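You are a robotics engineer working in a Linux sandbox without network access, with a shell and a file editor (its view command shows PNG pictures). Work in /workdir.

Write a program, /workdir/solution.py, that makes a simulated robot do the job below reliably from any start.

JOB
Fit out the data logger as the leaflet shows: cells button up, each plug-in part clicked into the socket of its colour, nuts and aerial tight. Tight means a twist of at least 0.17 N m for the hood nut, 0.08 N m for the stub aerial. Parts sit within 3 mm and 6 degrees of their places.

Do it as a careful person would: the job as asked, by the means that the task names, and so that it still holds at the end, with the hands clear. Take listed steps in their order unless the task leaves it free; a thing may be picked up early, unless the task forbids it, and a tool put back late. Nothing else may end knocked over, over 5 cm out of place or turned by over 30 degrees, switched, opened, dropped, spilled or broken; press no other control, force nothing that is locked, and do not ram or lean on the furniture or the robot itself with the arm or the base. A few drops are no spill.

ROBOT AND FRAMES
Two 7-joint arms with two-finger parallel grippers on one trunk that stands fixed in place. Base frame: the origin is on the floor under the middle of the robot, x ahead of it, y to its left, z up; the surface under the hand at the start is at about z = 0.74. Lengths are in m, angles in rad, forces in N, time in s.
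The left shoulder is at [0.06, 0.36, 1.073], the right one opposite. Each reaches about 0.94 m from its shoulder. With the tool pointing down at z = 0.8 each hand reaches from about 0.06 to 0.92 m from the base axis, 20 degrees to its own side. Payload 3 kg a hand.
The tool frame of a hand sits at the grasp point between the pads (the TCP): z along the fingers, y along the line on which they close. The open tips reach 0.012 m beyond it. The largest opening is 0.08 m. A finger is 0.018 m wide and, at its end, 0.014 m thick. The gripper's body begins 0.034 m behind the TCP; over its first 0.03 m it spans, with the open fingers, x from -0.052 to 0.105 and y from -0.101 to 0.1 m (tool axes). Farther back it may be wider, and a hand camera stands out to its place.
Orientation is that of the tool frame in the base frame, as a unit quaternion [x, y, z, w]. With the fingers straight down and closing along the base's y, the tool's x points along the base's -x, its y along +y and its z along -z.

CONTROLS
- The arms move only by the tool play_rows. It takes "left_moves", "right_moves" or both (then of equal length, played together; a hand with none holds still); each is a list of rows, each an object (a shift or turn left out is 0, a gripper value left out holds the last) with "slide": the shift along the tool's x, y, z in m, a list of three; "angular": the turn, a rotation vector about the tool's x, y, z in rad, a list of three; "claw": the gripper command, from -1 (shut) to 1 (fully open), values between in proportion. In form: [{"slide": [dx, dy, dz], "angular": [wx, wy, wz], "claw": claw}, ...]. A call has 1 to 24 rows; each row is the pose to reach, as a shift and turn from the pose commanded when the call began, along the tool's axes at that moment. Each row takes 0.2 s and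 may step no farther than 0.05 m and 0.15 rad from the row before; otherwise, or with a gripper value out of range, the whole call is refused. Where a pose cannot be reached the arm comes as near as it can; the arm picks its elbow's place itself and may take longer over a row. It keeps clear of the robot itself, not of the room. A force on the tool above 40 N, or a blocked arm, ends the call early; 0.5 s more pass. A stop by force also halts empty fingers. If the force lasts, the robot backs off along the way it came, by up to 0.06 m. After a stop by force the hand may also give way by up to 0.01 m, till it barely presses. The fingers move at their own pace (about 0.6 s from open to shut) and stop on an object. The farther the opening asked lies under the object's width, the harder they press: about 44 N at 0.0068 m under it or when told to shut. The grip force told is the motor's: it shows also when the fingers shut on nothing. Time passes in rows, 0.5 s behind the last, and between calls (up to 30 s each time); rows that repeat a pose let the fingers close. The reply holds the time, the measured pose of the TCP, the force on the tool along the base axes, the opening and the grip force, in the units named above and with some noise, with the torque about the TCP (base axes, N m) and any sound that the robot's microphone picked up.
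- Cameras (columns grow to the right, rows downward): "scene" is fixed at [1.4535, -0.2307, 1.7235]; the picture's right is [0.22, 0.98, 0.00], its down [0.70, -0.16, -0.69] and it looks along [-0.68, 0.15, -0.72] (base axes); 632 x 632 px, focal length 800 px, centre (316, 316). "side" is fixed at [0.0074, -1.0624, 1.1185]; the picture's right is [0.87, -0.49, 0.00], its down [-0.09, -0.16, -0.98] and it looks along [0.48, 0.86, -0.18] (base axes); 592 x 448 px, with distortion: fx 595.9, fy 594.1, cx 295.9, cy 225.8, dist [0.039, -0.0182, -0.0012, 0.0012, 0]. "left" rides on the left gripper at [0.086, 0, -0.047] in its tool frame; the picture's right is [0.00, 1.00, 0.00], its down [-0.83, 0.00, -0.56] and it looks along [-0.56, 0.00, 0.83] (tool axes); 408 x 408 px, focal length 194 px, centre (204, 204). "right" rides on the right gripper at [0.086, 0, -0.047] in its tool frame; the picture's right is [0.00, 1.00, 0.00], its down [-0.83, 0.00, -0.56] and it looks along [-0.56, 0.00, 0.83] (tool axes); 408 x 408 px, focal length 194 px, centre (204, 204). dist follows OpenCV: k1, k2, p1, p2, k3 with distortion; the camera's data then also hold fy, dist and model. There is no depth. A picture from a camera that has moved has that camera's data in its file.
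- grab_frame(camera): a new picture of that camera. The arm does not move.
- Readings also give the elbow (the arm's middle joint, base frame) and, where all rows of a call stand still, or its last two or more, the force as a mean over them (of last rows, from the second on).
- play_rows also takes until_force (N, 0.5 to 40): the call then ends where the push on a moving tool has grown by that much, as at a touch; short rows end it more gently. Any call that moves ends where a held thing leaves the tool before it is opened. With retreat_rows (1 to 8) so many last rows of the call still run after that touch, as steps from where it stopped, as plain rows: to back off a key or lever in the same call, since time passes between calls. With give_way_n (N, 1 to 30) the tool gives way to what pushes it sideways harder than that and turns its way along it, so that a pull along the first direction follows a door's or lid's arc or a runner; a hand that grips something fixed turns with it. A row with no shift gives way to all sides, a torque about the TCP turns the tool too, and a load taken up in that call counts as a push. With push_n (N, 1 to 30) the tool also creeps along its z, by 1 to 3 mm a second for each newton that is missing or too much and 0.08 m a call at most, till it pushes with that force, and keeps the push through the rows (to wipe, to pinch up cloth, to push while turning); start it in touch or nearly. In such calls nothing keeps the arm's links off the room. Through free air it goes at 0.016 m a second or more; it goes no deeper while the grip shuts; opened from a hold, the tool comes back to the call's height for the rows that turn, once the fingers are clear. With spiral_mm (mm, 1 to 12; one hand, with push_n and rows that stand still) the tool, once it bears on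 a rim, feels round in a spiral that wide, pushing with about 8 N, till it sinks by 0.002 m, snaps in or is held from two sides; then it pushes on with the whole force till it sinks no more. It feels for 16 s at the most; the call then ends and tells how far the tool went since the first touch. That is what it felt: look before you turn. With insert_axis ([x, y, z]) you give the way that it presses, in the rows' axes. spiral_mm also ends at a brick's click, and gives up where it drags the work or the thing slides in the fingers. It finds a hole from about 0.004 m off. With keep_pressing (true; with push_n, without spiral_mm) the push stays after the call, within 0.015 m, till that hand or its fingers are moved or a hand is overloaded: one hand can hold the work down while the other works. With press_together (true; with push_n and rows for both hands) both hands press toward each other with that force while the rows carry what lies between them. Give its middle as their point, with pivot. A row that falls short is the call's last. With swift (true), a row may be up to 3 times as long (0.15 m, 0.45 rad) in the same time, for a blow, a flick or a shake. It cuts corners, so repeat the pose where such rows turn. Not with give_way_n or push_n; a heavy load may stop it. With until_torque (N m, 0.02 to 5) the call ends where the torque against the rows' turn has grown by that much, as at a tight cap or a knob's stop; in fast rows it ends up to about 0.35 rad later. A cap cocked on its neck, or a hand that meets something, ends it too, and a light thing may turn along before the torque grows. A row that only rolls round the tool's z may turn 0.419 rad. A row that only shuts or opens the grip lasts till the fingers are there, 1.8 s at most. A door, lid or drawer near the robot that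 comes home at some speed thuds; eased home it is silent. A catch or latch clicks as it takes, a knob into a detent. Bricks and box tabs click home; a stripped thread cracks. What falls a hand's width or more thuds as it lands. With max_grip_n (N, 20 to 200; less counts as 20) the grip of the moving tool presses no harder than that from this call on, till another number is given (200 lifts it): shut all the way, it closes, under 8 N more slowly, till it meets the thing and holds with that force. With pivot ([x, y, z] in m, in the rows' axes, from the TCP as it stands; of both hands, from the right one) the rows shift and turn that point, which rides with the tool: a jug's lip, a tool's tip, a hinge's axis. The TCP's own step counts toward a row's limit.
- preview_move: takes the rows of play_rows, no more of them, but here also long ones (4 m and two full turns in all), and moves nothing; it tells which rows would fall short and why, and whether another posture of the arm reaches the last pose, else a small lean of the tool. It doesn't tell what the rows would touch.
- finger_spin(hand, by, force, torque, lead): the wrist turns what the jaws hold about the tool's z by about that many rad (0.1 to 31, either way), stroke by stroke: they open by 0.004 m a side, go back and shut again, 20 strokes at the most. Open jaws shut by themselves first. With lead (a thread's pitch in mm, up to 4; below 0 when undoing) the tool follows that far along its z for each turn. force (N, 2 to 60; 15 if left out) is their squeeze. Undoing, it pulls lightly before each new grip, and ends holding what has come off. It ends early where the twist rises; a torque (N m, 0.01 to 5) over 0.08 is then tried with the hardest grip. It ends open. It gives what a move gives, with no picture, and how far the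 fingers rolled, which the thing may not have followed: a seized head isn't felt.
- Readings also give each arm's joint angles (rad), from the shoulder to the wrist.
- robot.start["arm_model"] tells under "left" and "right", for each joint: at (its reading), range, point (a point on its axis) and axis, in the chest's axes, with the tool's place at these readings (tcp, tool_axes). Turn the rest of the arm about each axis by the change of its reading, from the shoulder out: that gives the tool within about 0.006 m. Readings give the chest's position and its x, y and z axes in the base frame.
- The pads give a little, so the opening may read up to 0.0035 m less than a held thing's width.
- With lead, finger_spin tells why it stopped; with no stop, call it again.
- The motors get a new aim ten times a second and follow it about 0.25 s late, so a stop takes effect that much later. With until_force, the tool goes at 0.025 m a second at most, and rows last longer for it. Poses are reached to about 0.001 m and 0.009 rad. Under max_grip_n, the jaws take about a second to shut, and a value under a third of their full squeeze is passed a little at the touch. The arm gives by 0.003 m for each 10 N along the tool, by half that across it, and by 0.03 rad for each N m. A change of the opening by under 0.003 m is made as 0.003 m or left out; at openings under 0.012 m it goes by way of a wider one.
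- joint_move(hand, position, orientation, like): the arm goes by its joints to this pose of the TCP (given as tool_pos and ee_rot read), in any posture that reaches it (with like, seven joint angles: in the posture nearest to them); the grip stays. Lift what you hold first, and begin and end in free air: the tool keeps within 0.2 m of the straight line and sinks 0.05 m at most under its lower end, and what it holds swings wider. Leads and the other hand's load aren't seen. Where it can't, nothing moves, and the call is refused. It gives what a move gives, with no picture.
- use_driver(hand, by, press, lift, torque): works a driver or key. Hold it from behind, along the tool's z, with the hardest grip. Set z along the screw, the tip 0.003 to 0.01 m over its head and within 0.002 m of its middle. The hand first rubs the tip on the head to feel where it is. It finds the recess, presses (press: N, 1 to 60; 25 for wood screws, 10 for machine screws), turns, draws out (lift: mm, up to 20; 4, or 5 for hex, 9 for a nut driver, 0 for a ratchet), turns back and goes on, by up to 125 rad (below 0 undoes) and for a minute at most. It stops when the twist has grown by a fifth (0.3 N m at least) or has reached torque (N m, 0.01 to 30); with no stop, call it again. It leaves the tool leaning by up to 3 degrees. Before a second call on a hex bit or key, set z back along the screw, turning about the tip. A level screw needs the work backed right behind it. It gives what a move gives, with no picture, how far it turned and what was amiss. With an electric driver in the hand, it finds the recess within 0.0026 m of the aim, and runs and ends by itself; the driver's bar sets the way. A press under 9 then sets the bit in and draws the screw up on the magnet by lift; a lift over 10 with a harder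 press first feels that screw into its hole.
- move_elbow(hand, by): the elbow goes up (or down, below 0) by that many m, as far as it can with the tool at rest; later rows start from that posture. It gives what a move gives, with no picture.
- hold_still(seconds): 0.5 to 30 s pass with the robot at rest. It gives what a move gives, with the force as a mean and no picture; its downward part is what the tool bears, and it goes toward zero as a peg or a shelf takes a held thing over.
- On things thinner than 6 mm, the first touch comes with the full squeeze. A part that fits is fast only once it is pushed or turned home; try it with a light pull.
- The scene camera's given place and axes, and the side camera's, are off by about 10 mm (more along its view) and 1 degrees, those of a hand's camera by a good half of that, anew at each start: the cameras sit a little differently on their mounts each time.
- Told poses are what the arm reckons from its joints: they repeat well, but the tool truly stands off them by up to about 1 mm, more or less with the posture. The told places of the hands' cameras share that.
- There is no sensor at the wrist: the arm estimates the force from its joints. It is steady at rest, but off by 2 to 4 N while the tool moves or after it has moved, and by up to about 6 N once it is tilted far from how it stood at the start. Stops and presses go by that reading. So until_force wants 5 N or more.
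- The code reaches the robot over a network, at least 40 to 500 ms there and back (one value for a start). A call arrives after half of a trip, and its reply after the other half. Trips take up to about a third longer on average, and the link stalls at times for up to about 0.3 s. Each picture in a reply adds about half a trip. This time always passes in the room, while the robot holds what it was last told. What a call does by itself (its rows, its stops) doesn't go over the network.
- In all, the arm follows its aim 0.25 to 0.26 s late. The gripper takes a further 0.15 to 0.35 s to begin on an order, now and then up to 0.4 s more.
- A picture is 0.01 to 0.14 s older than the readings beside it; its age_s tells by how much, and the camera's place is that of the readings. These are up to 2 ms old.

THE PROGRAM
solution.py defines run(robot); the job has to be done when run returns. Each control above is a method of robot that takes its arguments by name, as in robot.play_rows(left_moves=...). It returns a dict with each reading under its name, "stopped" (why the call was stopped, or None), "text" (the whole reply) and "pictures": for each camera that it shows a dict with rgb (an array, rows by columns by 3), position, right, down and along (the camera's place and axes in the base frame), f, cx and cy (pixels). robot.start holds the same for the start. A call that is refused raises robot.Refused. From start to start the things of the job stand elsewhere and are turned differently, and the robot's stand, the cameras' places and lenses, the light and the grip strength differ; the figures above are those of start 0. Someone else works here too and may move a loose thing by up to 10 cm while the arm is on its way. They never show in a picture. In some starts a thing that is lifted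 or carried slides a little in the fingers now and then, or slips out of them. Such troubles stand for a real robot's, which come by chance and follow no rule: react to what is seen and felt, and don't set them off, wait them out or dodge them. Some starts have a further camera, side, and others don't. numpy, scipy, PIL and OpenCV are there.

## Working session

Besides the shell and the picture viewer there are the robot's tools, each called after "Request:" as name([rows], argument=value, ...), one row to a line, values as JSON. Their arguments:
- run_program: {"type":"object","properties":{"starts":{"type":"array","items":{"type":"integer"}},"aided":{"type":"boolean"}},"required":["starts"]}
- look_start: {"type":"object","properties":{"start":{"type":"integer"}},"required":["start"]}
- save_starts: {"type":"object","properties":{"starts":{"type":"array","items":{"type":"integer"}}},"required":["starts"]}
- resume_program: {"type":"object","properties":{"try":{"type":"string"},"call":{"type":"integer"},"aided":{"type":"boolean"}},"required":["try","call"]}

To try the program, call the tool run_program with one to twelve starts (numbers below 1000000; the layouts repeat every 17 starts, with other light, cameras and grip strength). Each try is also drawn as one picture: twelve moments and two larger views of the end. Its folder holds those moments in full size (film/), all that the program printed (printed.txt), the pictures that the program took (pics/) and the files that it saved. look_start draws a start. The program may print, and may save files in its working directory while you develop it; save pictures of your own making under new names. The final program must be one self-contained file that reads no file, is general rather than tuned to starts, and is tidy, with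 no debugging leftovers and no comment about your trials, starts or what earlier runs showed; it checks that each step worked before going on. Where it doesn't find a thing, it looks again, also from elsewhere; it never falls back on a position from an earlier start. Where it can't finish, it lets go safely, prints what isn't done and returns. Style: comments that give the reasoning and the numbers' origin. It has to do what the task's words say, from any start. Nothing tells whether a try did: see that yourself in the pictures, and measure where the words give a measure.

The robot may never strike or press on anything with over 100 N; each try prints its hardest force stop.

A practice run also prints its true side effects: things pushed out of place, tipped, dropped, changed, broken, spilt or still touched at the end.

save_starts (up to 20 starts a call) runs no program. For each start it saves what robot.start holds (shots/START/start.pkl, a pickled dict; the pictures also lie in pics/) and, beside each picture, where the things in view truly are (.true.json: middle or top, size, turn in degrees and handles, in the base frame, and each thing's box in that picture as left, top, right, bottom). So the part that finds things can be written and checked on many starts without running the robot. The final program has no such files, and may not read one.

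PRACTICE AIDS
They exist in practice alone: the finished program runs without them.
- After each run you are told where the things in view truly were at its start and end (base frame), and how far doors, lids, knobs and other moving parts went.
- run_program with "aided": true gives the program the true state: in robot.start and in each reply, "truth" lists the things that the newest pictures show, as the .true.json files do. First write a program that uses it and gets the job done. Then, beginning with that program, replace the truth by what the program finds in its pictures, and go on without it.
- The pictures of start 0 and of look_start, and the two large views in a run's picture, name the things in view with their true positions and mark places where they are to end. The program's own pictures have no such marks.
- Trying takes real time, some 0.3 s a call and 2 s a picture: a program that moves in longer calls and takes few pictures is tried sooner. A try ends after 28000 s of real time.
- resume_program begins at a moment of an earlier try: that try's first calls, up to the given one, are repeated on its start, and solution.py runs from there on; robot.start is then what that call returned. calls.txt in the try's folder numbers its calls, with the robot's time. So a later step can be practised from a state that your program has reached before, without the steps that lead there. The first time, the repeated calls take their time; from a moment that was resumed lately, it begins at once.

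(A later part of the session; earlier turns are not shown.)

```bash
cd /workdir && cat src/d_vision.py
```

```text
# ---------------------------------------------------------------- pictures

# Each material in logarithms, against the bare table beside it: brightness, its spread,
# redness (red over green) and blueness (blue over the other two). Measured in close-ups.
COLOURS = {"mat": (-0.6, 0.16, -0.1, 0.22), "table": (-0.02, 0.1, 0, 0), "clear": (-0.5, 0.6, -0.03, 0.08),
           "white": (0.05, 0.22, 0, 0.02), "silver": (-0.25, 0.35, 0, 0.02), "black": (-1.1, 0.3, -0.01, 0.06),
           "red": (-0.5, 0.3, 0.78, -0.42), "yellow": (-0.25, 0.3, 0.12, -0.92),
           "blue": (-0.25, 0.3, -0.41, 0.56), "pink": (-0.15, 0.3, 0.46, 0.09),
           "purple": (-0.75, 0.3, 0.27, 0.48), "orange": (-0.45, 0.3, 0.42, -0.77),
           "gold": (-0.1, 0.4, 0.15, -0.6), "green": (-0.75, 0.3, -0.6, -0.05)}


class Thing:
    """A shape at a pose in the base frame."""

    def __init__(self, shape, pose):
        self.shape, self.pose = shape, pose

    @property
    def place(self):
        return self.pose[:3, 3]

    def pieces(self):
        """The corners of each solid."""
        return [carry(self.pose, solid.corners) for solid in self.shape.solids]

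    def hides(self, points, eye):
        back = inverse(self.pose)
        return self.shape.hides(carry(back, points), carry(back, eye))


def pieces_of(things):
    return [corners for thing in things for corners in thing.pieces()]


def sample(image, pixels):
    """The image's values between its pixels, for an array of rows of (column, row) pairs."""
    return cv2.remap(image, pixels.astype(np.float32), None, cv2.INTER_LINEAR,
                     borderMode=cv2.BORDER_REPLICATE)


class View:
    """A picture from a hand camera."""

    def __init__(self, arm, picture):
        self.arm = arm
        # The camera's told axes have more digits than the tool's quaternion.
        axes = told_pose(picture)[:3, :3] @ arm.told_mount[:3, :3].T
        self.tool = frame(arm.pose[:3, 3], axes)
        self.hand = Thing(hand_shape(round(arm.width * 1e4)), self.tool)
        self.f, self.centre = picture["f"], np.array([picture["cx"], picture["cy"]]) - 0.5
        self.rgb = cv2.GaussianBlur(np.asarray(picture["rgb"], np.float32), (0, 0), 0.7)
        self.size = np.array(self.rgb.shape[1::-1])

    @property
    def camera(self):
        return self.tool @ self.arm.mount

    @property
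    def eye(self):
        return self.camera[:3, 3]

    def pixels(self, local):
        """Where points given in the camera's frame show."""
        return local[..., :2] / np.maximum(local[..., 2:], 5 * MM) * self.f + self.centre

    def project(self, points):
        return self.pixels(carry(inverse(self.camera), points))

    def within(self, pixels, border=4):
        return np.all((pixels > border) & (pixels < self.size - 1 - border), -1)

    def outline(self, corners):
        """The pixel outline of a convex piece, cut off where it reaches behind the camera."""
        local = carry(inverse(self.camera), corners) - 10 * MM * Z
        ahead, behind = local[local[:, 2] > 0], local[local[:, 2] <= 0, None]
        cuts = ahead + (behind - ahead) * ahead[:, 2:] / (ahead[:, 2:] - behind[..., 2:])
        pixels = self.pixels(np.vstack([ahead, cuts.reshape(-1, 3)]) + 10 * MM * Z)
        return cv2.convexHull(np.round(pixels).astype(np.int32)) if len(ahead) else -np.ones((3, 2), np.int32)

    def nearest_edges(self, points, tangents, reach):
        """Looks across each projected edge point for the edge in the picture.

        Gives the direction looked along, how many pixels off the edge lies and how sure it is.
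        """
        pixels = self.project(points)
        along = unit(self.project(points + 0.1 * MM * tangents) - pixels)
        across = along[:, ::-1] * (-1, 1)
        steps = np.arange(-reach - 1, reach + 1.01, 0.5)
        line = pixels[:, None] + steps[:, None] * across[:, None]
        profile = sum(sample(self.rgb, line + k * along[:, None]) for k in (-1, 0, 1)) / 3
        slope = np.linalg.norm(profile[:, 2:] - profile[:, :-2], axis=2)
        # The same contrast makes a smaller step in a dark place.
        strength = slope[:, 1:-1] / (0.04 * profile[:, 2:-2].mean(2) + 4)
        peak = (slope[:, 1:-1] >= slope[:, 2:]) & (slope[:, 1:-1] > slope[:, :-2])
        merit = peak * strength / (strength + 2) * np.exp(-(steps[2:-2] / reach) ** 2)
        rows, best = np.arange(len(points)), merit.argmax(1)
        before, top, after = (slope[rows, best + k] for k in range(3))
        fine = np.clip(0.25 * (before - after) / np.minimum(before - 2 * top + after, -1e-6), -1, 1)
        strength = strength[rows, best] * peak[rows, best]
        return across, steps[best + 2] + fine, strength ** 2 / (strength ** 2 + 1)


def edge_equations(thing, view, reach, screens):
    """For each visible edge point: its place, its pixel shift per metre, its offset and weight."""
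    shape, eye = thing.shape, view.eye
    seen, outline = shape.visible_edges(carry(inverse(thing.pose), eye))
    points = carry(thing.pose, shape.points[seen])
    keep = view.within(view.project(points))
    for screen in screens:
        if screen is not thing:
            keep &= ~screen.hides(points, eye)
    seen, outline, points = seen[keep], outline[keep], points[keep]
    if not len(seen):
        return points, points, np.zeros(0), np.zeros(0)
    tangents = shape.tangents[seen] @ thing.pose[:3, :3].T
    across, offsets, sure = view.nearest_edges(points, tangents, reach)
    local = carry(inverse(view.camera), points)
    rates = np.c_[across, -np.sum(across * local[:, :2], 1) / local[:, 2]] * view.f / local[:, 2:]
    # Neighbouring points share their errors: a stretch of about six pixels counts once.
    stretch = shape.lengths[seen] * np.linalg.norm(np.cross(tangents, unit(points - eye)), axis=1)
    weights = sure * np.where(outline, 1, 0.5) * np.minimum(stretch * view.f / local[:, 2] / 6, 1)
    return points, rates @ view.camera[:3, :3].T, offsets, weights


def robust_step(rows, offsets, weights, prior, drift, reach):
    """Least squares that discounts stray edges; prior and drift hold the unknowns near their start."""
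    step = np.zeros(len(drift))
    for _ in range(6):
        trust = weights / (1 + ((offsets - rows @ step) / (0.3 * reach)) ** 2) / 0.5 ** 2
        step = np.linalg.solve(rows.T @ (rows * trust[:, None]) + prior,
                               rows.T @ (offsets * trust) - prior @ drift)
    return step


def leeway(shifts, turns, axes=np.eye(3)):
    """Information matrix of a pose that may be off by so many mm and degrees along these axes."""
    sigmas = np.r_[np.broadcast_to(shifts, 3) * MM, np.broadcast_to(turns, 3) * DEG]
    both = np.kron(np.eye(2), axes)
    return both @ np.diag(sigmas ** -2.0) @ both.T


def fit_edges(thing, views, prior, screens=(), reaches=(3, 2, 1.5), anchor=None):
    """Moves the thing until its edges lie on those in the pictures."""
    anchor = thing.pose if anchor is None else anchor
    for reach in reaches:
        found = [edge_equations(thing, view, reach, [view.hand, *screens]) for view in views]
        points, rates, offsets, weights = map(np.concatenate, zip(*found))
        rows = np.c_[rates, np.cross(points - thing.pose[:3, 3], rates)]
        step = robust_step(rows, offsets, weights, prior, difference(thing.pose, anchor), reach)
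        thing.pose = nudged(thing.pose, step)


def fit_mount(arm, base, views):
    """Fits the camera's place on the hand, and the base's pose, to the base and the pads.

    Gives how many pixels the edges are typically off afterwards.
    """
    prior = np.zeros((12, 12))
    prior[:6, :6], prior[6:, 6:] = leeway(20, (0.05, 0.05, 5)), leeway(10, 1.5)
    anchor = base.pose
    for reach in (6, 5, 4, 3, 2, 2, 1.5, 1.5):
        found = []
        for view, on_hand in itertools.product(views, (False, True)):
            thing = view.hand if on_hand else base
            points, rates, offsets, weights = edge_equations(thing, view, reach, [view.hand])
            of_base = np.c_[rates, np.cross(points - base.pose[:3, 3], rates)] * (not on_hand)
            of_mount = -np.c_[rates, np.cross(points - view.eye, rates)]
            found.append((np.c_[of_base, of_mount @ np.kron(np.eye(2), view.tool[:3, :3])],
                          offsets, weights))
        drift = np.r_[difference(base.pose, anchor), difference(arm.mount, arm.told_mount)]
        rows, offsets, weights = map(np.concatenate, zip(*found))
        step = robust_step(rows, offsets, weights, prior, drift, reach)
        base.pose, arm.mount = nudged(base.pose, step[:6]), nudged(arm.mount, step[6:])
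    return np.average(abs(offsets), weights=weights)
```

```bash
cd /workdir && cat src/e_arms.py src/f_calib.py
```

```text
# ---------------------------------------------------------------- arms

class Trouble(Exception):
    """A step went wrong in a way that a fresh look and another attempt may mend."""


class Dropped(Trouble):
    """The held part has left the fingers."""


class Blocked(Trouble):
    """The arm met something, or could not get where it was sent."""


class NoWay(Trouble):
    """The arm has not set out, as it has no clear way."""


WIDEST = 80 * MM
TOUCH = 8          # N; the force reading wanders by up to 6 N
LEAST_BEND = 0.8   # the elbow is straight at 0.47 rad; this leaves a centimetre of reach spare


def told_pose(picture):
    axes = np.transpose([picture["right"], picture["down"], picture["along"]])
    return frame(picture["position"], Rotation.from_matrix(axes).as_matrix())


def lean_and_yaw(pose):
    """Splits a hand's attitude into a turn about the vertical and then a lean from straight down."""
    lean = swing(-Z, pose[:3, 2])
    return turn_of(lean), heading((lean.T @ pose[:3, :3] @ DOWN)[:, 0])


def is_near(goal, pose, within):
    error = difference(goal, pose)
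    return np.linalg.norm(error[:3]) < within and np.linalg.norm(error[3:]) < within / 0.12


class Arm:
    """One arm: its readings, its kinematics and its moves."""

    def __init__(self, rig, name):
        self.rig, self.name = rig, name
        self.side = 1 if name == "left" else -1
        start = rig.reading
        model = start["arm_model"][name]
        chest = frame(start["chest position"], np.transpose(start["chest axes"]))
        self.at = np.array(model["at"])
        # Near the end of the last joint the arm would swing its elbow out to help, so keep well off.
        self.lowest, self.highest = np.transpose(model["range"]) + np.outer((1, -1), [0.08] * 6 + [0.3])
        self.pivots = carry(chest, model["point"])
        self.axes = unit(np.array(model["axis"]) @ chest[:3, :3].T)
        axes = Rotation.from_matrix(np.transpose(model["tool_axes"])).as_matrix()
        self.tool_at = chest @ frame(model["tcp"], axes)
        self.shoulder = self.pivots[1]
        self.told_mount = inverse(self.pose) @ told_pose(start["pictures"][name])
        self.mount = self.told_mount   # the camera in the tool frame, until it is calibrated
        self.light = None   # the bare table's tones in its camera
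        # The part in the fingers, its pose in the tool frame and the opening when it was taken.
        self.held = self.hold = self.held_width = None

    def read(self, what):
        return np.array(self.rig.reading[f"{self.name}_{what}"])

    @property
    def pose(self):
        return frame(self.read("tool_pos"), Rotation.from_quat(self.read("ee_rot")).as_matrix())

    @property
    def width(self):
        return float(self.read("width"))

    def to_wrist(self, pose):
        return pose[:3, 3] - 0.2 * pose[:3, 2] - self.shoulder

    def wound_yaw(self, pose):
        """The hand's yaw, counted the way round that the last joint can go."""
        middle = heading(self.to_wrist(pose)) + self.side * (self.lowest[6] + self.highest[6]) / 2
        return middle + wrapped(lean_and_yaw(pose)[1] - middle)

    def forward(self, joints):
        """The tool's pose and Jacobian at these joint angles."""
        moved, axes, pivots = np.eye(4), [], []
        for axis, pivot, angle in zip(self.axes, self.pivots, joints - self.at):
            axes.append(moved[:3, :3] @ axis)
            pivots.append(carry(moved, pivot))
            rotation = turn(axis * angle)
            moved = moved @ frame(pivot - rotation @ pivot, rotation)
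        pose = moved @ self.tool_at
        return pose, np.hstack([np.cross(axes, pose[:3, 3] - pivots), axes]).T

    def solve(self, pose):
        """Joint angles for a pose with the elbow up; None if it is out of reach."""
        if np.linalg.norm(self.to_wrist(pose)) > 0.85:
            return None
        bearing = heading(self.to_wrist(pose))
        joints = np.array([-self.side * bearing, 0.2, 0, 2, 0, 1, self.side * (self.wound_yaw(pose) - bearing)])
        for _ in range(30):
            joints = np.clip(joints, self.lowest, self.highest)
            reached, jacobian = self.forward(joints)
            error = difference(pose, reached)
            if np.linalg.norm(error[:3]) < 1 * MM and np.linalg.norm(error[3:]) < 0.01:
                return joints if joints[3] > LEAST_BEND else None
            # The third joint swings the elbow out sideways, so it is used least.
            freedom = jacobian * np.array([1, 1, 0.05, 1, 1, 1, 1])
            step = freedom.T @ np.linalg.solve(freedom @ jacobian.T + 1e-4 * np.eye(6), error)
            joints = joints + step * min(1, 0.4 / abs(step).max())
        return None

    def call(self, control, **arguments):
        """Gives why the call was stopped, if it was; raises if the held part has gone."""
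        why = self.rig.call(control, **arguments)["stopped"]
        if self.held and self.width < self.held_width - 3 * MM:
            name, self.held = self.held.name, None
            raise Dropped(f"the {name} left the fingers")
        return why

    def play(self, rows, **options):
        """Plays rows; only where options ask for a stop is a stop no trouble."""
        why = self.call("play_rows", **{f"{self.name}_moves": rows}, **options)
        if why and not options:
            raise Blocked(why)
        return why

    def move(self, goal, speed=0.2, **options):
        """Goes straight to a goal nearby; gives why it stopped, where options ask for a stop."""
        way = inverse(self.pose) @ goal
        slide, angular = way[:3, 3], turn_of(way)
        # Rows take 0.2 s and may turn 0.15 rad; the first and the last are half as long.
        count = int(max(np.linalg.norm(slide) / (0.2 * speed), np.linalg.norm(angular) / 0.1)) + 1
        why = self.play([dict(slide=(t * slide).tolist(), angular=(t * angular).tolist())
                         for t in np.r_[spread(min(count, 23), 1), 1]], **options)
        if not why and not is_near(goal, self.pose, 6 * MM):
            raise Blocked(f"the {self.name} arm fell short")
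        return why

    def feel_to(self, goal, within=2.5 * MM):
        """Moves gently, and raises if the hand meets something before it is that near the goal."""
        if self.move(goal, until_force=TOUCH) and distance(goal, self.pose) > within:
            raise Blocked(f"the {self.name} hand met something")

    def swing_to(self, goal):
        """Goes by the joints into the elbow-up posture; over long ways, rows let the elbow drift."""
        joints = self.solve(goal)
        if joints is None:
            raise NoWay(f"the {self.name} arm can't reach so far")
        try:
            why = self.call("joint_move", hand=self.name, position=goal[:3, 3].tolist(), like=joints.tolist(),
                            orientation=Rotation.from_matrix(goal[:3, :3]).as_quat().tolist())
        except self.rig.robot.Refused as refusal:
            raise NoWay(f"the {self.name} arm's move was refused ({refusal})") from None
        if why:
            raise Blocked(why)

    def withdraw(self):
        """Goes straight up in one row, as a push leaves the commanded pose up to 20 mm too deep."""
        self.play([{"slide": (48 * MM * self.pose[2, :3]).tolist()}])

    def open(self, opening):
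        self.held = None
        if abs(opening - self.width) > 2 * MM:
            self.play([{"claw": min(1, 2 * opening / WIDEST - 1)}])

    def shut(self):
        # A limit above the full squeeze takes nothing from it, but the jaws meet the part gently.
        self.play([{"claw": -1}], max_grip_n=80)

    def take(self, part, hold):
        self.held, self.hold, self.held_width = part, hold, self.width


class Rig:
    """The robot: both arms and the newest readings."""

    def __init__(self, robot):
        self.robot, self.reading = robot, robot.start
        self.clicks = 0   # how many have been heard
        self.arms = [Arm(self, "left"), Arm(self, "right")]

    def call(self, control, **arguments):
        self.reading = getattr(self.robot, control)(**arguments)
        self.clicks += "snap" in self.reading["text"].partition("heard:")[2]
        return self.reading

    def other(self, arm):
        return self.arms[arm is self.arms[0]]


# ---------------------------------------------------------------- finding the kit

TABLE_Z = 0.74   # "about", by the task; the fit of the base may move it a little


def relief(rgb):
    """Local contrast in brightness and in blueness, which the light hardly changes."""
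    logs = np.log(rgb + 8)
    both = np.dstack([logs.mean(2), 1.5 * (logs[..., 2] - logs[..., 0])])
    return np.tanh(2 * (both - cv2.GaussianBlur(both, (0, 0), 7)))


def rough_kit(view):
    """Slides a drawing of the base over the picture, redrawn as from above; gives (match, pose)."""
    step, reach = 3 * MM, 160
    level = TABLE_Z + MAT_THICKNESS
    origin = np.array([0.65, 0.0]) - reach * step
    grid = np.dstack(np.meshgrid(*[np.arange(2 * reach)] * 2)) * step + origin
    pixels = view.project(np.dstack([grid, np.full(grid.shape[:2], level + 16 * MM)]))
    plan = sample(view.rgb, pixels)
    plan = relief(plan) * view.within(pixels, 0)[..., None]
    best = (-1, None)
    for yaw in np.arange(-30, 31, 3) * DEG:
        drawing = np.full((121, 81, 3), PAINT["mat"], np.float32)
        for solid in BASE.solids:
            corners = carry(spin(yaw * Z), solid.upper)[:, :2] / step + (40, 60)
            cv2.fillConvexPoly(drawing, np.round(corners * 8).astype(np.int32),
                               PAINT[solid.colour], shift=3)
        match = cv2.matchTemplate(plan, relief(cv2.GaussianBlur(drawing, (0, 0), 1)), cv2.TM_CCOEFF_NORMED)
        _, top, _, corner = cv2.minMaxLoc(match)
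        if top > best[0]:
            best = top, frame((*origin + step * np.add(corner, (40, 60)), level), turn(yaw * Z))
    return best


PAINT = dict(mat=(60, 75, 95), white=(150, 150, 145), black=(35, 35, 35), orange=(150, 80, 30), silver=(130, 130, 130))


def rough_mount(arm, views):
    """Shifts the camera on the hand until the dark pads lie where they show in all the views."""
    grey = cv2.GaussianBlur(np.mean([np.log(v.rgb.mean(2) + 8) for v in views], 0), (0, 0), 1)
    view, pads = views[0], views[0].hand.shape
    seen, outline = pads.visible_edges(arm.mount[:3, 3])
    seen = seen[outline]
    outward = unit(pads.one[seen] + pads.other[seen]) * 0.8 * MM
    best = arm.mount
    for span, count in ((14 * MM, 15), (2 * MM, 9)):
        shifts = np.array(list(itertools.product(np.linspace(-span, span, count), repeat=3)))
        inside, outside = (
            sample(grey, view.pixels((points - best[:3, 3] - shifts[:, None]) @ best[:3, :3]))
            for points in (pads.points[seen] - outward, pads.points[seen] + outward))
        best = shift(*shifts[np.tanh(2 * (outside - inside)).sum(1).argmax()]) @ best
    arm.mount = best
```

```bash
cd /workdir && cat src/g_search.py src/h_plans.py
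```

```text
# ---------------------------------------------------------------- finding the loose parts

TONES = np.array([[1 / 3, 1 / 3, 1 / 3], [1, -1, 0], [-0.5, -0.5, 1]], np.float32)
NAMES = list(COLOURS)
# What else a surface of a colour may look like, in shade or with a gloss.
LOOKALIKES = {"white": ("silver",), "black": ("silver",), "green": ("black",)}
EDGE_WORTH = 4 * MM   # a length of edge counts as much as a strip of colour this wide
PRESENT = 0.15        # a part that is there has a quality of about 0.3 to 0.6, a bare place about 0


class Part(Thing):
    """A loose thing of a known kind."""

    def __init__(self, kind, pose):
        super().__init__(kind.shape, pose)
        self.kind, self.name = kind, kind.name
        self.moves = 0   # how often it has been put down elsewhere


class HeightMap:
    """The highest point over each square millimetre of the table."""

    ORIGIN, SIZE = np.array([0.1, -0.8]), np.array([1100, 1600])

    def __init__(self, kit, pieces, margin=0.0):
        """Each piece, given by its corners, grows by the margin sideways and by half of it upward."""
        self.heights = np.full(self.SIZE[::-1], kit[2, 3] - MAT_THICKNESS, np.float32)
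        pieces = [carry(kit, MAT.corners)] + [corners + margin / 2 * Z for corners in pieces]
        for corners in sorted(pieces, key=lambda corners: corners[:, 2].max()):
            outline = cv2.convexHull(np.round((corners[:, :2] - self.ORIGIN) / MM).astype(np.int32))
            cv2.fillConvexPoly(self.heights, outline, corners[:, 2].max())
            if margin:
                cv2.polylines(self.heights, [outline], True, corners[:, 2].max(), round(2 * margin / MM))

    def under(self, points):
        cells = np.clip((points[..., :2] - self.ORIGIN) / MM + 0.5, 0, self.SIZE - 1).astype(int)
        return self.heights[cells[..., 1], cells[..., 0]]

    def air(self, points):
        """How far the lowest of the points is above what lies under it."""
        return np.min(points[..., 2] - self.under(points), -1)


def misfit(tones, name):
    """Negative log-likelihood of each pixel under a colour: its own share, and the colour's breadth."""
    light, spread_of_light, *tint = COLOURS[name]
    depth = np.hypot(*tint)
    hue = np.array(tint, np.float32) / depth if depth else np.array([0, 1], np.float32)
    # Shading and gloss change how deep a colour is much more than its hue.
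    sigmas = spread_of_light, 0.035 + 0.17 * depth, 0.025 + 0.06 * depth
    squares = (((tones[..., 0] - light) / sigmas[0]) ** 2
               + ((tones[..., 1:] @ hue - depth) / sigmas[1]) ** 2
               + ((tones[..., 1] * hue[1] - tones[..., 2] * hue[0]) / sigmas[2]) ** 2)
    return 4.5 * np.log1p(squares / 6).astype(np.float32), np.log(np.prod(sigmas))


class Evidence:
    """How much each pixel of a view speaks for (up to 1) or against (-1) each colour and edge."""

    def __init__(self, view, kit, known):
        self.view = view
        width, height = view.size
        pixels = np.dstack(np.meshgrid(np.arange(width), np.arange(height)))
        camera = inverse(kit) @ view.camera
        rays = np.dstack([(pixels - view.centre) / view.f, np.ones((height, width))]) @ camera[:3, :3].T
        ground = camera[:3, 3] - rays * camera[2, 3] / np.minimum(rays[..., 2:], -1e-3)
        on_mat, on_table = MAT.gap(ground - 5 * MM * Z) < 0, TABLE.gap(ground - 15 * MM * Z) < 0
        hand = self.covered(view.hand.pieces())
        tones = self.tones(on_mat, on_table & ~hand & ~self.covered(pieces_of(known)))
        own, breadths = zip(*(misfit(tones, name) for name in NAMES))
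        misfits = np.dstack(own) + np.float32(breadths)
        near = np.ones((7, 7), np.uint8)
        bare = np.minimum(misfits[..., NAMES.index("mat")] + 9 * cv2.erode(np.uint8(~on_mat), near),
                          misfits[..., NAMES.index("table")] + 9 * cv2.erode(np.uint8(on_mat), near))
        rival = np.minimum(bare, misfits[..., NAMES.index("white"):].min(2) + 2)
        # A pixel that suits a colour well says little against it, even if it suits the table better.
        self.colours = np.tanh(np.maximum(rival[..., None] - misfits, -0.7 * np.dstack(own)) / 2)
        # The structure tensor, scaled so that a clear edge gives 0.7 across itself, a blank -0.3.
        dx, dy = (cv2.Sobel(tones, cv2.CV_32F, *order, scale=1 / 8) for order in ((1, 0), (0, 1)))
        tensor = np.dstack([np.sum(a * b, 2) for a, b in ((dx, dx), (dx, dy), (dy, dy))])
        tensor /= tensor[..., :1] + tensor[..., 2:] + 0.05 ** 2
        self.edges = cv2.GaussianBlur(tensor, (0, 0), 0.8) - np.float32([0.3, 0, 0.3])
        self.on_table = on_table
        self.weights = np.float32(~hand & view.within(pixels, 1)) * np.where(on_table, 1, 0.3)

    def tones(self, on_mat, on_ground):
        """The picture's tones with the camera's cast, the exposure and soft shadows taken out."""
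        tones = np.log(self.view.rgb + 8) @ TONES.T
        expected = np.where(on_mat[..., None], np.delete(COLOURS["mat"], 1), 0)
        offsets, arm = (tones - expected).astype(np.float32), self.view.arm
        if arm.light is None:
            table = on_ground & ~on_mat
            arm.light = np.median(offsets[table if table.mean() > 0.02 else on_ground], 0)
        # The hood may hide most of the mat; its tint gives it away.
        on_ground = on_ground & np.all(abs(offsets - arm.light)[..., 1:] < (0.07, 0.11), 2)
        if on_ground.mean() > 0.1:
            arm.light = np.median(offsets[on_ground], 0)
        offsets -= arm.light
        bare = on_ground & np.all(abs(offsets) < (0.5, 0.06, 0.08), 2)
        sums = np.dstack([offsets * bare[..., None], bare]).astype(np.float32)
        sums = cv2.GaussianBlur(cv2.resize(sums, (51, 51), interpolation=cv2.INTER_AREA), (0, 0), 3)
        shade = cv2.resize(sums[..., :3] / (sums[..., 3:] + 0.02), tones.shape[1::-1])
        return tones - arm.light - shade

    def covered(self, pieces):
        mask = np.zeros(self.view.size[::-1], np.uint8)
        for corners in pieces:
            cv2.fillConvexPoly(mask, self.view.outline(corners), 1)
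        return cv2.dilate(mask, np.ones((5, 5), np.uint8)) > 0

    def explain(self, thing):
        """Where a known thing shows, its own colours and edges are no evidence for another."""
        solids = list(zip(thing.shape.solids, thing.pieces()))
        for colour in {solid.colour for solid, _ in solids}:
            mask = self.covered(corners for solid, corners in solids if solid.colour == colour)
            for name in (colour, *LOOKALIKES.get(colour, ("white", "silver", "black"))):
                channel = self.colours[..., NAMES.index(name)]
                np.minimum(channel, 0, out=channel, where=mask)
            self.edges[mask & (self.weights > 0.4)] *= 0.5
            np.minimum(self.weights, 0.4, out=self.weights, where=mask)

    def lookup(self, pixels):
        """Flat indices of the pixels, and how much each of them counts."""
        column, row = np.moveaxis(np.clip(pixels + 0.5, 0, self.view.size - 1).astype(int), -1, 0)
        index = row * self.view.size[0] + column
        return index, self.weights.ravel()[index]

    def in_sight(self, points, screens):
        return ~np.any([screen.hides(points, self.view.eye) for screen in screens], 0)

    def score(self, shape, poses, screens):
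        """For each pose: the area that speaks for the shape there, and all the area in sight.

        What the screens hide of the shape in the first pose counts in none.
        """
        view = self.view
        if not view.within(view.project(poses[:, :3, 3]), -60).any():
            return np.zeros((2, len(poses)))
        skins, areas, edges, lengths = shape.aspects
        local = inverse(view.camera) @ poses
        axes, places = local[:, :3, :3].transpose(0, 2, 1), local[:, None, :3, 3]
        eyes = -(axes @ places.transpose(0, 2, 1))[..., 0] - shape.middle
        aspect = np.argmax(eyes @ DIRECTIONS.T, 1)
        skin, edge = skins[aspect], edges[aspect]
        index, seen = self.lookup(view.pixels(shape.skin[0][skin] @ axes + places))
        if screens:
            seen *= self.in_sight(carry(poses[0], shape.skin[0]), screens)[skin]
        colour = self.colours.reshape(-1, len(NAMES))[index, shape.skin[3][skin]]
        total, whole = (areas[aspect] * np.sum(seen * value, 1) for value in (colour, 1))
        points = shape.points[edge] @ axes + places
        pixels = view.pixels(points)
        u, v = np.moveaxis(unit(view.pixels(points + 0.1 * MM * shape.tangents[edge] @ axes) - pixels), -1, 0)
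        index, seen = self.lookup(pixels)
        if screens:
            seen *= self.in_sight(carry(poses[0], shape.points), screens)[edge]
        xx, xy, yy = np.moveaxis(self.edges.reshape(-1, 3)[index], -1, 0)
        across = xx * v * v - 2 * xy * u * v + yy * u * u
        worth = lengths[aspect] * EDGE_WORTH
        nearness = 0.2 / max(np.linalg.norm(eyes.mean(0)), 0.1)
        return nearness * np.array([total + worth * np.sum(seen * across, 1),
                                    whole + worth * np.sum(seen, 1)])


def frames(places, axes):
    poses = np.tile(np.eye(4), (len(places), 1, 1))
    poses[:, :3, 3], poses[:, :3, :3] = places, axes
    return poses


def all_nudged(poses, steps):
    return frames(poses[..., :3, 3] + steps[:, :3],
                  Rotation.from_rotvec(steps[:, 3:]).as_matrix() @ poses[..., :3, :3])


def apart(places, spacing):
    """The places without those that lie near an earlier one."""
    return [place for i, place in enumerate(places)
            if np.all(np.linalg.norm(places[:i, :2] - place[:2], axis=1) > spacing)]


class Search:
    """Looks for parts in several views at once, among known things and over a floor."""

    def __init__(self, views, kit, known, floor):
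        self.views, self.kit, self.known, self.floor = views, kit, list(known), floor
        self.evidence = [Evidence(view, kit, known) for view in views]
        self.chance = np.random.default_rng(0)

    def score(self, shape, poses, screens=()):
        return sum(evidence.score(shape, poses, screens) for evidence in self.evidence)

    def quality(self, part, screens=()):
        """The share of what shows of the part that speaks for it; less where only a scrap shows."""
        total, whole = self.score(part.kind.sign, part.pose[None], screens)[:, 0]
        return total / (whole + (2500 if part.kind.is_large else 50) * MM ** 2)

    def blobs(self, kind, colour, height, middle, reach, count):
        """Places at a height over the floor where the views agree on a colour, best first."""
        steps = [np.arange(-r, r, 3 * MM) for r in np.broadcast_to(reach, 2)]
        points = np.dstack([*np.meshgrid(*steps), np.zeros((len(steps[1]), len(steps[0])))]) + middle
        points[..., 2] = self.floor.under(points) + height
        votes, voters = 0, 0
        for evidence in self.evidence:
            index, seen = evidence.lookup(evidence.view.project(points))
            seen *= evidence.on_table.ravel()[index]
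            votes += seen * evidence.colours.reshape(-1, len(NAMES))[index, NAMES.index(colour)]
            voters += seen
        votes = np.maximum(votes / (voters + 1.5), 0)
        if kind is not HOOD:
            votes[ASIDE.gap(carry(inverse(self.kit), points)) < 60 * MM] = 0
        votes = cv2.GaussianBlur(votes, (0, 0), 12 if kind is BOARD else 1.3)
        peaks = (votes > 0.04) & (votes == cv2.dilate(votes, np.ones((9, 9))))
        return points[peaks][np.argsort(-votes[peaks])[:count]]

    def air(self, kind, poses):
        return self.floor.air(kind.sign.bulk @ poses[:, :3, :3].transpose(0, 2, 1)
                              + poses[:, None, :3, 3]) - kind.perch

    def merit(self, kind, poses, falling):
        """Scores poses after lifting them out of the floor, or letting them fall onto it.

        A part that leans or floats needs something under it, which is rare: that costs a share.
        """
        air = self.air(kind, poses)
        sink = np.where(falling, air, np.minimum(air, 0))
        poses[:, 2, 3] -= sink
        oddness = np.minimum(kind.lean(poses[:, 2, :3]) / (20 * DEG), 1) + (air - sink) / (20 * MM)
        return self.score(kind.sign, poses)[0] * (1 - 0.12 * np.minimum(oddness, 4))

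    def climb(self, kind, poses):
        """Improves the best few poses by ever smaller random steps; gives the best."""
        scores, climbers, radius = self.merit(kind, poses, True), [], kind.sign.radius
        for _ in range(5):
            climbers.append(poses[scores.argmax()])
            scores[np.einsum("nij,ij->n", poses[:, :3, :3], climbers[-1][:3, :3]) > 2.5] = -np.inf
        climbers, count = np.array(climbers), 40
        sigmas = np.r_[[0.2 * radius] * 2, 3 * MM, [0.02 if kind.is_large else 0.25] * 2, 0.2]
        for size in np.geomspace(1, 2.5 * MM / radius, 16 if kind.is_large else 10):
            steps = self.chance.normal(size=(len(climbers) * count, 6)) * size * sigmas
            steps[self.chance.random(len(steps)) < 0.5, 3:5] = 0
            steps[::count] = 0
            tried = all_nudged(np.repeat(climbers, count, 0), steps)
            scores = self.merit(kind, tried, np.arange(len(tried)) % 2).reshape(-1, count)
            climbers = tried[scores.argmax(1) + count * np.arange(len(scores))]
            climbers = climbers[np.argsort(-scores.max(1))[:5 if size > 0.4 else 2]]
        return climbers[0]

    def around(self, kind, place):
        """The best pose of a kind near a place, trying each way that it can lie."""
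        attitudes = [turn(yaw * Z) @ rest for rest in kind.rests for yaw in np.arange(0, 360, 20) * DEG
                     if yaw == 0 or not (kind.is_round and abs(rest[2, 2]) > 0.99)]
        offsets = np.array(list(itertools.product(range(-2, 3), range(-2, 3), (0,))))
        places = place + offsets[np.sum(offsets ** 2, 1) < 8] * 0.25 * kind.sign.radius
        return self.climb(kind, frames(np.repeat(places, len(attitudes), 0),
                                       np.tile(attitudes, (len(places), 1, 1))))

    def find(self, kinds, middle, reach, barren=()):
        """Finds a part for each of the kinds; the clearest are taken first and then explained away.

        The board and the hood bear the others' colours, so they come first. Colours leave no doubt.
        Black things differ in shape. White and silver may hardly show against the table: they are
        sought last, and also beside every black tongue. Barren are parts that proved not to be there.
        """
        for evidence, thing in itertools.product(self.evidence, self.known):
            evidence.explain(thing)
        found, wanted = [], list(kinds)
        for rank in range(4):
            tried = []
            for kind in dict.fromkeys(wanted):
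                if rank == (0 if kind.is_large else {"black": 2, "white": 3, "silver": 3}.get(kind.colour, 1)):
                    clues = [(kind.colour, kind.perch + 8 * MM)]
                    clues += [(kind.colour, 22 * MM), ("black", 6 * MM)] * (rank == 3)
                    count = (3, wanted.count(kind) + 1, 8, 4)[rank]
                    places = np.vstack([self.blobs(kind, *clue, middle, reach, count) for clue in clues])
                    tried += [(kind, self.around(kind, place)) for place in apart(places, 8 * MM)]
            while tried := [(kind, pose) for kind, pose in tried if kind in wanted]:
                scores = [self.merit(kind, pose[None], False)[0] for kind, pose in tried]
                part = Part(*tried.pop(np.argmax(scores)))
                if self.quality(part) > PRESENT and not any(
                        old.kind is part.kind and distance(old.pose, part.pose) < 8 * MM for old in barren):
                    self.polish(part)
                    found.append(part)
                    wanted.remove(part.kind)
        return found

    def polish(self, part):
        """Fits a found part to the edges, lying flat if it nearly does, and adds it to the known."""
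        kind, part.quality = part.kind, self.quality(part)
        fit_edges(part, self.views, leeway(3, 10), self.known, (5, 3, 2) if kind.is_large else (2, 1.5))
        if kind.lean(part.pose[2, :3]) < (2 if kind is HOOD else 7) * DEG:
            part.pose = levelled(kind, part.pose)
            fit_edges(part, self.views, leeway(2, (0.1, 0.1, 10)), self.known, (1.5,))
        self.known.append(part)
        for evidence in self.evidence:
            evidence.explain(part)

    def track(self, part, shifts, turns, axes=np.eye(3), least=PRESENT):
        """Follows a part that may be off by so many mm and degrees; tells whether it is there."""
        anchor, prior = part.pose, leeway(shifts, turns, axes)
        scatter, best = np.linalg.cholesky(np.linalg.inv(prior)), np.zeros(6)
        for size in (1.5, 0.7, 0.3):
            steps = best + np.vstack([np.zeros(6), self.chance.normal(size=(300, 6)) @ scatter.T * size])
            totals, wholes = self.score(part.kind.sign, all_nudged(anchor, steps), self.known)
            scores = totals / (wholes[0] + 50 * MM ** 2)
            best = steps[np.argmax(scores - 0.008 * np.sum(steps @ prior * steps, 1))]
        part.pose = nudged(anchor, best)
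        fit_edges(part, self.views, prior, self.known, anchor=anchor)
        part.quality = self.quality(part, self.known)
        return part.quality > least


def levelled(kind, pose):
    """The pose turned about its origin into the nearest way of lying still."""
    up = pose[2, :3]
    ups = [sign * rest[2] for rest in kind.rests for sign in (1, -1)]
    if kind.is_round:
        ups = [unit(up * (1, 1, 0)) * np.hypot(*rest[2, :2]) + rest[2, 2] * Z for rest in kind.rests]
    return pose @ frame(axes=swing(max(ups, key=lambda other: other @ up), up))


# ---------------------------------------------------------------- planning grasps

MARGINS = np.array([1.5, 3, 5, 10]) * MM
# What a plan is charged for clearing none, one, ... or all of the margins.
CROWDING = (np.inf, 3, 1, 0.3, 0)
EXCHANGE = np.array([0.42, 0.0, 0.87])   # between the shoulders, where both wrists move freely


@lru_cache(maxsize=None)
def hand_points(opening):
    """Points over the front and sides of the hand, at an opening in whole millimetres."""
    solids = hand_shape(10 * opening).solids + HAND_BACK.solids
    skin = [row[:3] for solid in solids
            for row in solid.skin(3 * MM if solid.radius < 20 * MM else 8 * MM) if row[5] > -0.5]
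    return np.vstack([skin, *(solid.corners for solid in solids)])


def hand_at(pose, opening):
    return carry(pose, hand_points(round(opening / MM)))


class Room:
    """Where a hand may go: everything on the table, grown by each of MARGINS.

    Hands come and go straight up and down, so a pose that is clear has a clear way to it.
    """

    def __init__(self, kit, things):
        pieces = pieces_of(things) + [carry(kit, ASIDE.corners)]
        self.maps = [HeightMap(kit, pieces, margin) for margin in MARGINS]

    def crowding(self, points):
        cleared = itertools.takewhile(lambda heights: heights.air(points) > 1 * MM, self.maps)
        return CROWDING[len(list(cleared))]

    def lift(self, points):
        """How far the points have to rise to be well clear; below 0 if they are."""
        return 8 * MM - self.maps[-1].air(points)


def awkwardness(arm, pose):
    """What a pose costs an arm: turning its wrist far, and reaching into the other's side."""
    across = -arm.side * pose[1, 3]
    joints = arm.solve(pose) if across < 0.27 else None
    if joints is None:
        return np.inf
    return 0.15 * abs(joints[6] + 0.4) + 6 * max(0, across - 0.05) + max(0, 1.1 - joints[3])


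class Grasp:
    """A way to take hold of a part; hold is the part's pose in the tool frame afterwards."""

    def __init__(self, part, pose, width, opening, hold, cost):
        self.part, self.pose, self.hold, self.cost = part, pose, hold, cost
        self.width, self.opening = width, opening


def closings(part, widths):
    """The part's axes that pads can close along, if it were turned so; with the width there."""
    pose, kind = part.pose, part.kind
    if not kind.is_round:
        spins = [pose]
    elif abs(pose[2, 2]) > 0.95:
        spins = [pose @ spin(angle * Z) for angle in np.arange(0, 180, 15) * DEG]
    else:
        spins = [frame(pose[:3, 3], np.transpose([level := unit(np.cross(Z, pose[:3, 2])),
                                                  np.cross(pose[:3, 2], level), pose[:3, 2]]))]
    for spun, index, sign in itertools.product(spins, range(3), (1, -1)):
        if widths[index] and abs(spun[2, index]) < 0.72:
            yield spun, sign * spun[:3, index], widths[index]


def grasps(part, role, room):
    """The grasps in a role that the room leaves free, cheapest first."""
    kind, found = part.kind, []
    if role == "fit" and part.pose[2, 2] < np.cos(10 * DEG):
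        return found
    # Leaning gives reach and room. The camera keeps the hand from leaning far to its side, and a
    # lean across the jaws turns the part with it, which only the board may need.
    pitches = (0, 15, -15, 30, -25, 40) if role != "fit" or kind is BOARD else (0,)
    rolls = (0, 5, -5, 10, -10) if kind is BOARD else (0,)
    # How far beyond the TCP the part lies: best in the pads' groove, but the tips must clear the floor.
    depths = {0: 0, 1.5: 0.5} if role == "fit" or kind.is_large else {
        3: 0, 5.5: 0.1, 7.4: 0.3, 9: 2}
    sideways = (0, 4, -4) if role == "move" and not kind.is_large else (0,)
    for point, widths in kind.holds[role]:
        for (pose, closing, width), pitch, roll in itertools.product(closings(part, widths), pitches, rolls):
            axes = (turn((heading(closing) - 90 * DEG) * Z) @ turn(pitch * DEG * Y)
                    @ turn(roll * DEG * X) @ DOWN)
            # The pads square the part up as they close.
            squared = axes.T @ swing(closing, axes[:, 1]) @ pose[:3, :3]
            axis, best = squared[:, 2], None
            if role == "give" and axis[2] < -0.3:
                continue
            # A hand that closes on the foot must pass the wider body above it.
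            widest = width + 4 * MM * (role == "give" and not kind.is_round)
            for (depth, charge), aside, play in itertools.product(depths.items(), sideways, (9, 5)):
                cost = (charge + abs(pitch) / 30 + abs(roll) / 5 + abs(aside) / 8 + 0.7 * (play < 9)
                        + 8 * abs(point[1]) + 0.5 * (width == widths[2]))
                if best is not None and cost >= best.cost:
                    continue
                at = np.array([aside, 0, depth]) * MM
                if role == "give":
                    at += axis * (FINGER_HALF * abs(axis[0]) + FINGER_REACH * max(axis[2], 0) - at @ axis)
                hand, opening = frame(carry(pose, point) - axes @ at, axes), widest + play * MM
                cost += room.crowding(hand_at(hand, opening)) if opening <= WIDEST else np.inf
                if cost < (best.cost if best else np.inf):
                    best = Grasp(part, hand, width, opening, frame(at - squared @ point, squared), cost)
            found += [best] * (best is not None)
    return sorted(found, key=lambda grasp: grasp.cost)


def clears_part(grasp):
    """Whether the open hand stays off the very part that it is to take."""
    points = hand_at(inverse(grasp.part.pose) @ grasp.pose, grasp.opening)
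    return grasp.part.shape.gap(points).min() > 0.7 * MM


def seatings(kind, seat):
    """The poses in which a part sits rightly in its seat."""
    step = 15 if kind.is_round else 360 if kind is BOARD else 180
    return [seat @ spin(angle * DEG * Z) for angle in range(0, 360, step)]


def placing(arm, kind, hold, width, seat, room):
    """The cheapest way for a hand with this hold to seat its part: (cost, the part's pose)."""
    options = [(room.crowding(hand_at(pose @ inverse(hold), width + 6 * MM)), pose)
               for pose in seatings(kind, seat)]
    options = [(cost + awkwardness(arm, pose @ inverse(hold)), pose) for cost, pose in options if cost < np.inf]
    return min(options, key=lambda option: option[0], default=(np.inf, None))


def hands_gap(giver_opening, relative, taker_opening):
    """The least gap between the hands while the taker comes in along its fingers."""
    points = np.vstack([hand_at(relative @ shift(z=-back * MM), taker_opening) for back in (0, 12, 30)])
    points = points[np.linalg.norm(points, axis=1) < 0.17]
    return min(hand_shape(10 * round(giver_opening / MM)).gap(points).min(), HAND_BACK.gap(points).min())


class Handover:
    """Where the giver offers a part, and the grasp with which the taker takes it there."""

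    def __init__(self, offer, grasp):
        self.offer, self.grasp = offer, grasp


def handover(giver, kind, hold, width, seat, room):
    """Plans how a part held by its foot passes to the other hand; None if it can't."""
    taker, best = giver.rig.other(giver), None
    point, widths = kind.holds["fit"][0]
    firm = widths.max()
    for angle in np.arange(0, 360, 90 if kind.is_round else 180) * DEG:
        taken = inverse(frame(point, turn(angle * Z) @ DOWN))
        relative = hold @ inverse(taken)
        gap = hands_gap(width, relative, firm + 12 * MM)
        if gap < 2.5 * MM:
            continue
        cost = 1 + max(0, 6 - gap / MM) / 4 + placing(taker, kind, taken, firm, seat, room)[0]
        # The hands point toward each other along y, and as far downward as they can.
        level = swing(Z - relative[:3, 2], -giver.side * Y)
        options = [turn(roll * Y) @ level for roll in np.arange(0, 360, 15) * DEG]
        for axes in sorted(options, key=lambda axes: axes[2] @ (Z + relative[:3, 2] - 0.1 * X))[:8]:
            offer = frame(EXCHANGE, axes)
            points = np.vstack([hand_at(offer, width), hand_at(offer @ relative, firm)])
            offer[2, 3] += max(0, room.lift(points) + 10 * MM)
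            total = cost + awkwardness(giver, offer) + awkwardness(taker, offer @ relative)
            if total < (best.grasp.cost if best else np.inf):
                best = Handover(offer, Grasp(None, offer @ relative, firm, firm + 12 * MM, taken, total))
                break
    return best


class Plan:
    """Which arm takes a part, how, and what for: to "fit" it, to "give" it or to "move" it."""

    def __init__(self, arm, grasp, role, cost):
        self.arm, self.grasp, self.role, self.cost = arm, grasp, role, cost


def best_plan(arms, part, roles, room, seat):
    """The cheapest plan for a part; roles maps each that may be used to what is charged for it."""
    best, kind = None, part.kind
    for role, charge in roles.items():
        sequels = {}
        for grasp, arm in itertools.product(grasps(part, role, room), arms):
            cost = charge + grasp.cost
            if best and cost >= best.cost:
                break
            cost += awkwardness(arm, grasp.pose)
            if cost >= (best.cost if best else np.inf) or not clears_part(grasp):
                continue
            key = arm, np.round(grasp.hold[:3] / (0.05, 0.05, 0.05, 4 * MM)).astype(int).tobytes()
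            if key not in sequels and role != "move":
                task = arm, kind, grasp.hold, grasp.width, seat, room
                passing = handover(*task) if role == "give" else None
                sequels[key] = placing(*task)[0] if role == "fit" else passing.grasp.cost if passing else np.inf
            cost += sequels.get(key, 0)
            if cost < (best.cost if best else np.inf):
                best = Plan(arm, grasp, role, cost)
    return best


def parking(arm, part, kit, room):
    """Where to put the held part down: in front of the mat, clear of the rest, in both arms' reach."""
    kind, hold = part.kind, arm.hold
    attitude = levelled(kind, frame(axes=(arm.pose @ hold)[:3, :3]))
    ring = [35 * MM * turn(angle * Z) @ X for angle in np.arange(0, 360, 45) * DEG] + [np.zeros(3)]
    # The board keeps its way round. A lying part is best taken again with its head to the front left.
    lead, wish = (X, 0) if abs(attitude[2, 2]) > 0.7 else (Z, 45 * DEG)
    first = wish - heading(attitude[:3, :3] @ lead)
    spots = [np.array([kit[0, 3] - back, y, 0]) for back in (0.19, 0.24, 0.29) for y in np.arange(-0.18, 0.23, 0.03)]
    for spot, more in itertools.product(sorted(spots, key=lambda s: np.hypot(s[0] - 0.46, s[1] - 0.05)),
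                                        (0, 30, -30, 60, -60, 90, -90, 135, -135, 180)):
        pose = frame(spot) @ spin((first + more * DEG) * Z) @ attitude
        pose[2, 3] += kit[2, 3] - MAT_THICKNESS - carry(pose, kind.shape.corners)[:, 2].min()
        around = carry(pose, kind.shape.bulk) + np.array(ring)[:, None]
        hand = pose @ inverse(hold)
        if (room.maps[0].air(around.reshape(-1, 3)) > -1 * MM and awkwardness(arm, hand) < np.inf
                and room.crowding(hand_at(shift(z=3 * MM) @ hand, arm.width + 10 * MM)) < 1):
            return pose
    raise Trouble(f"there is no free place for the {part.name}")
```

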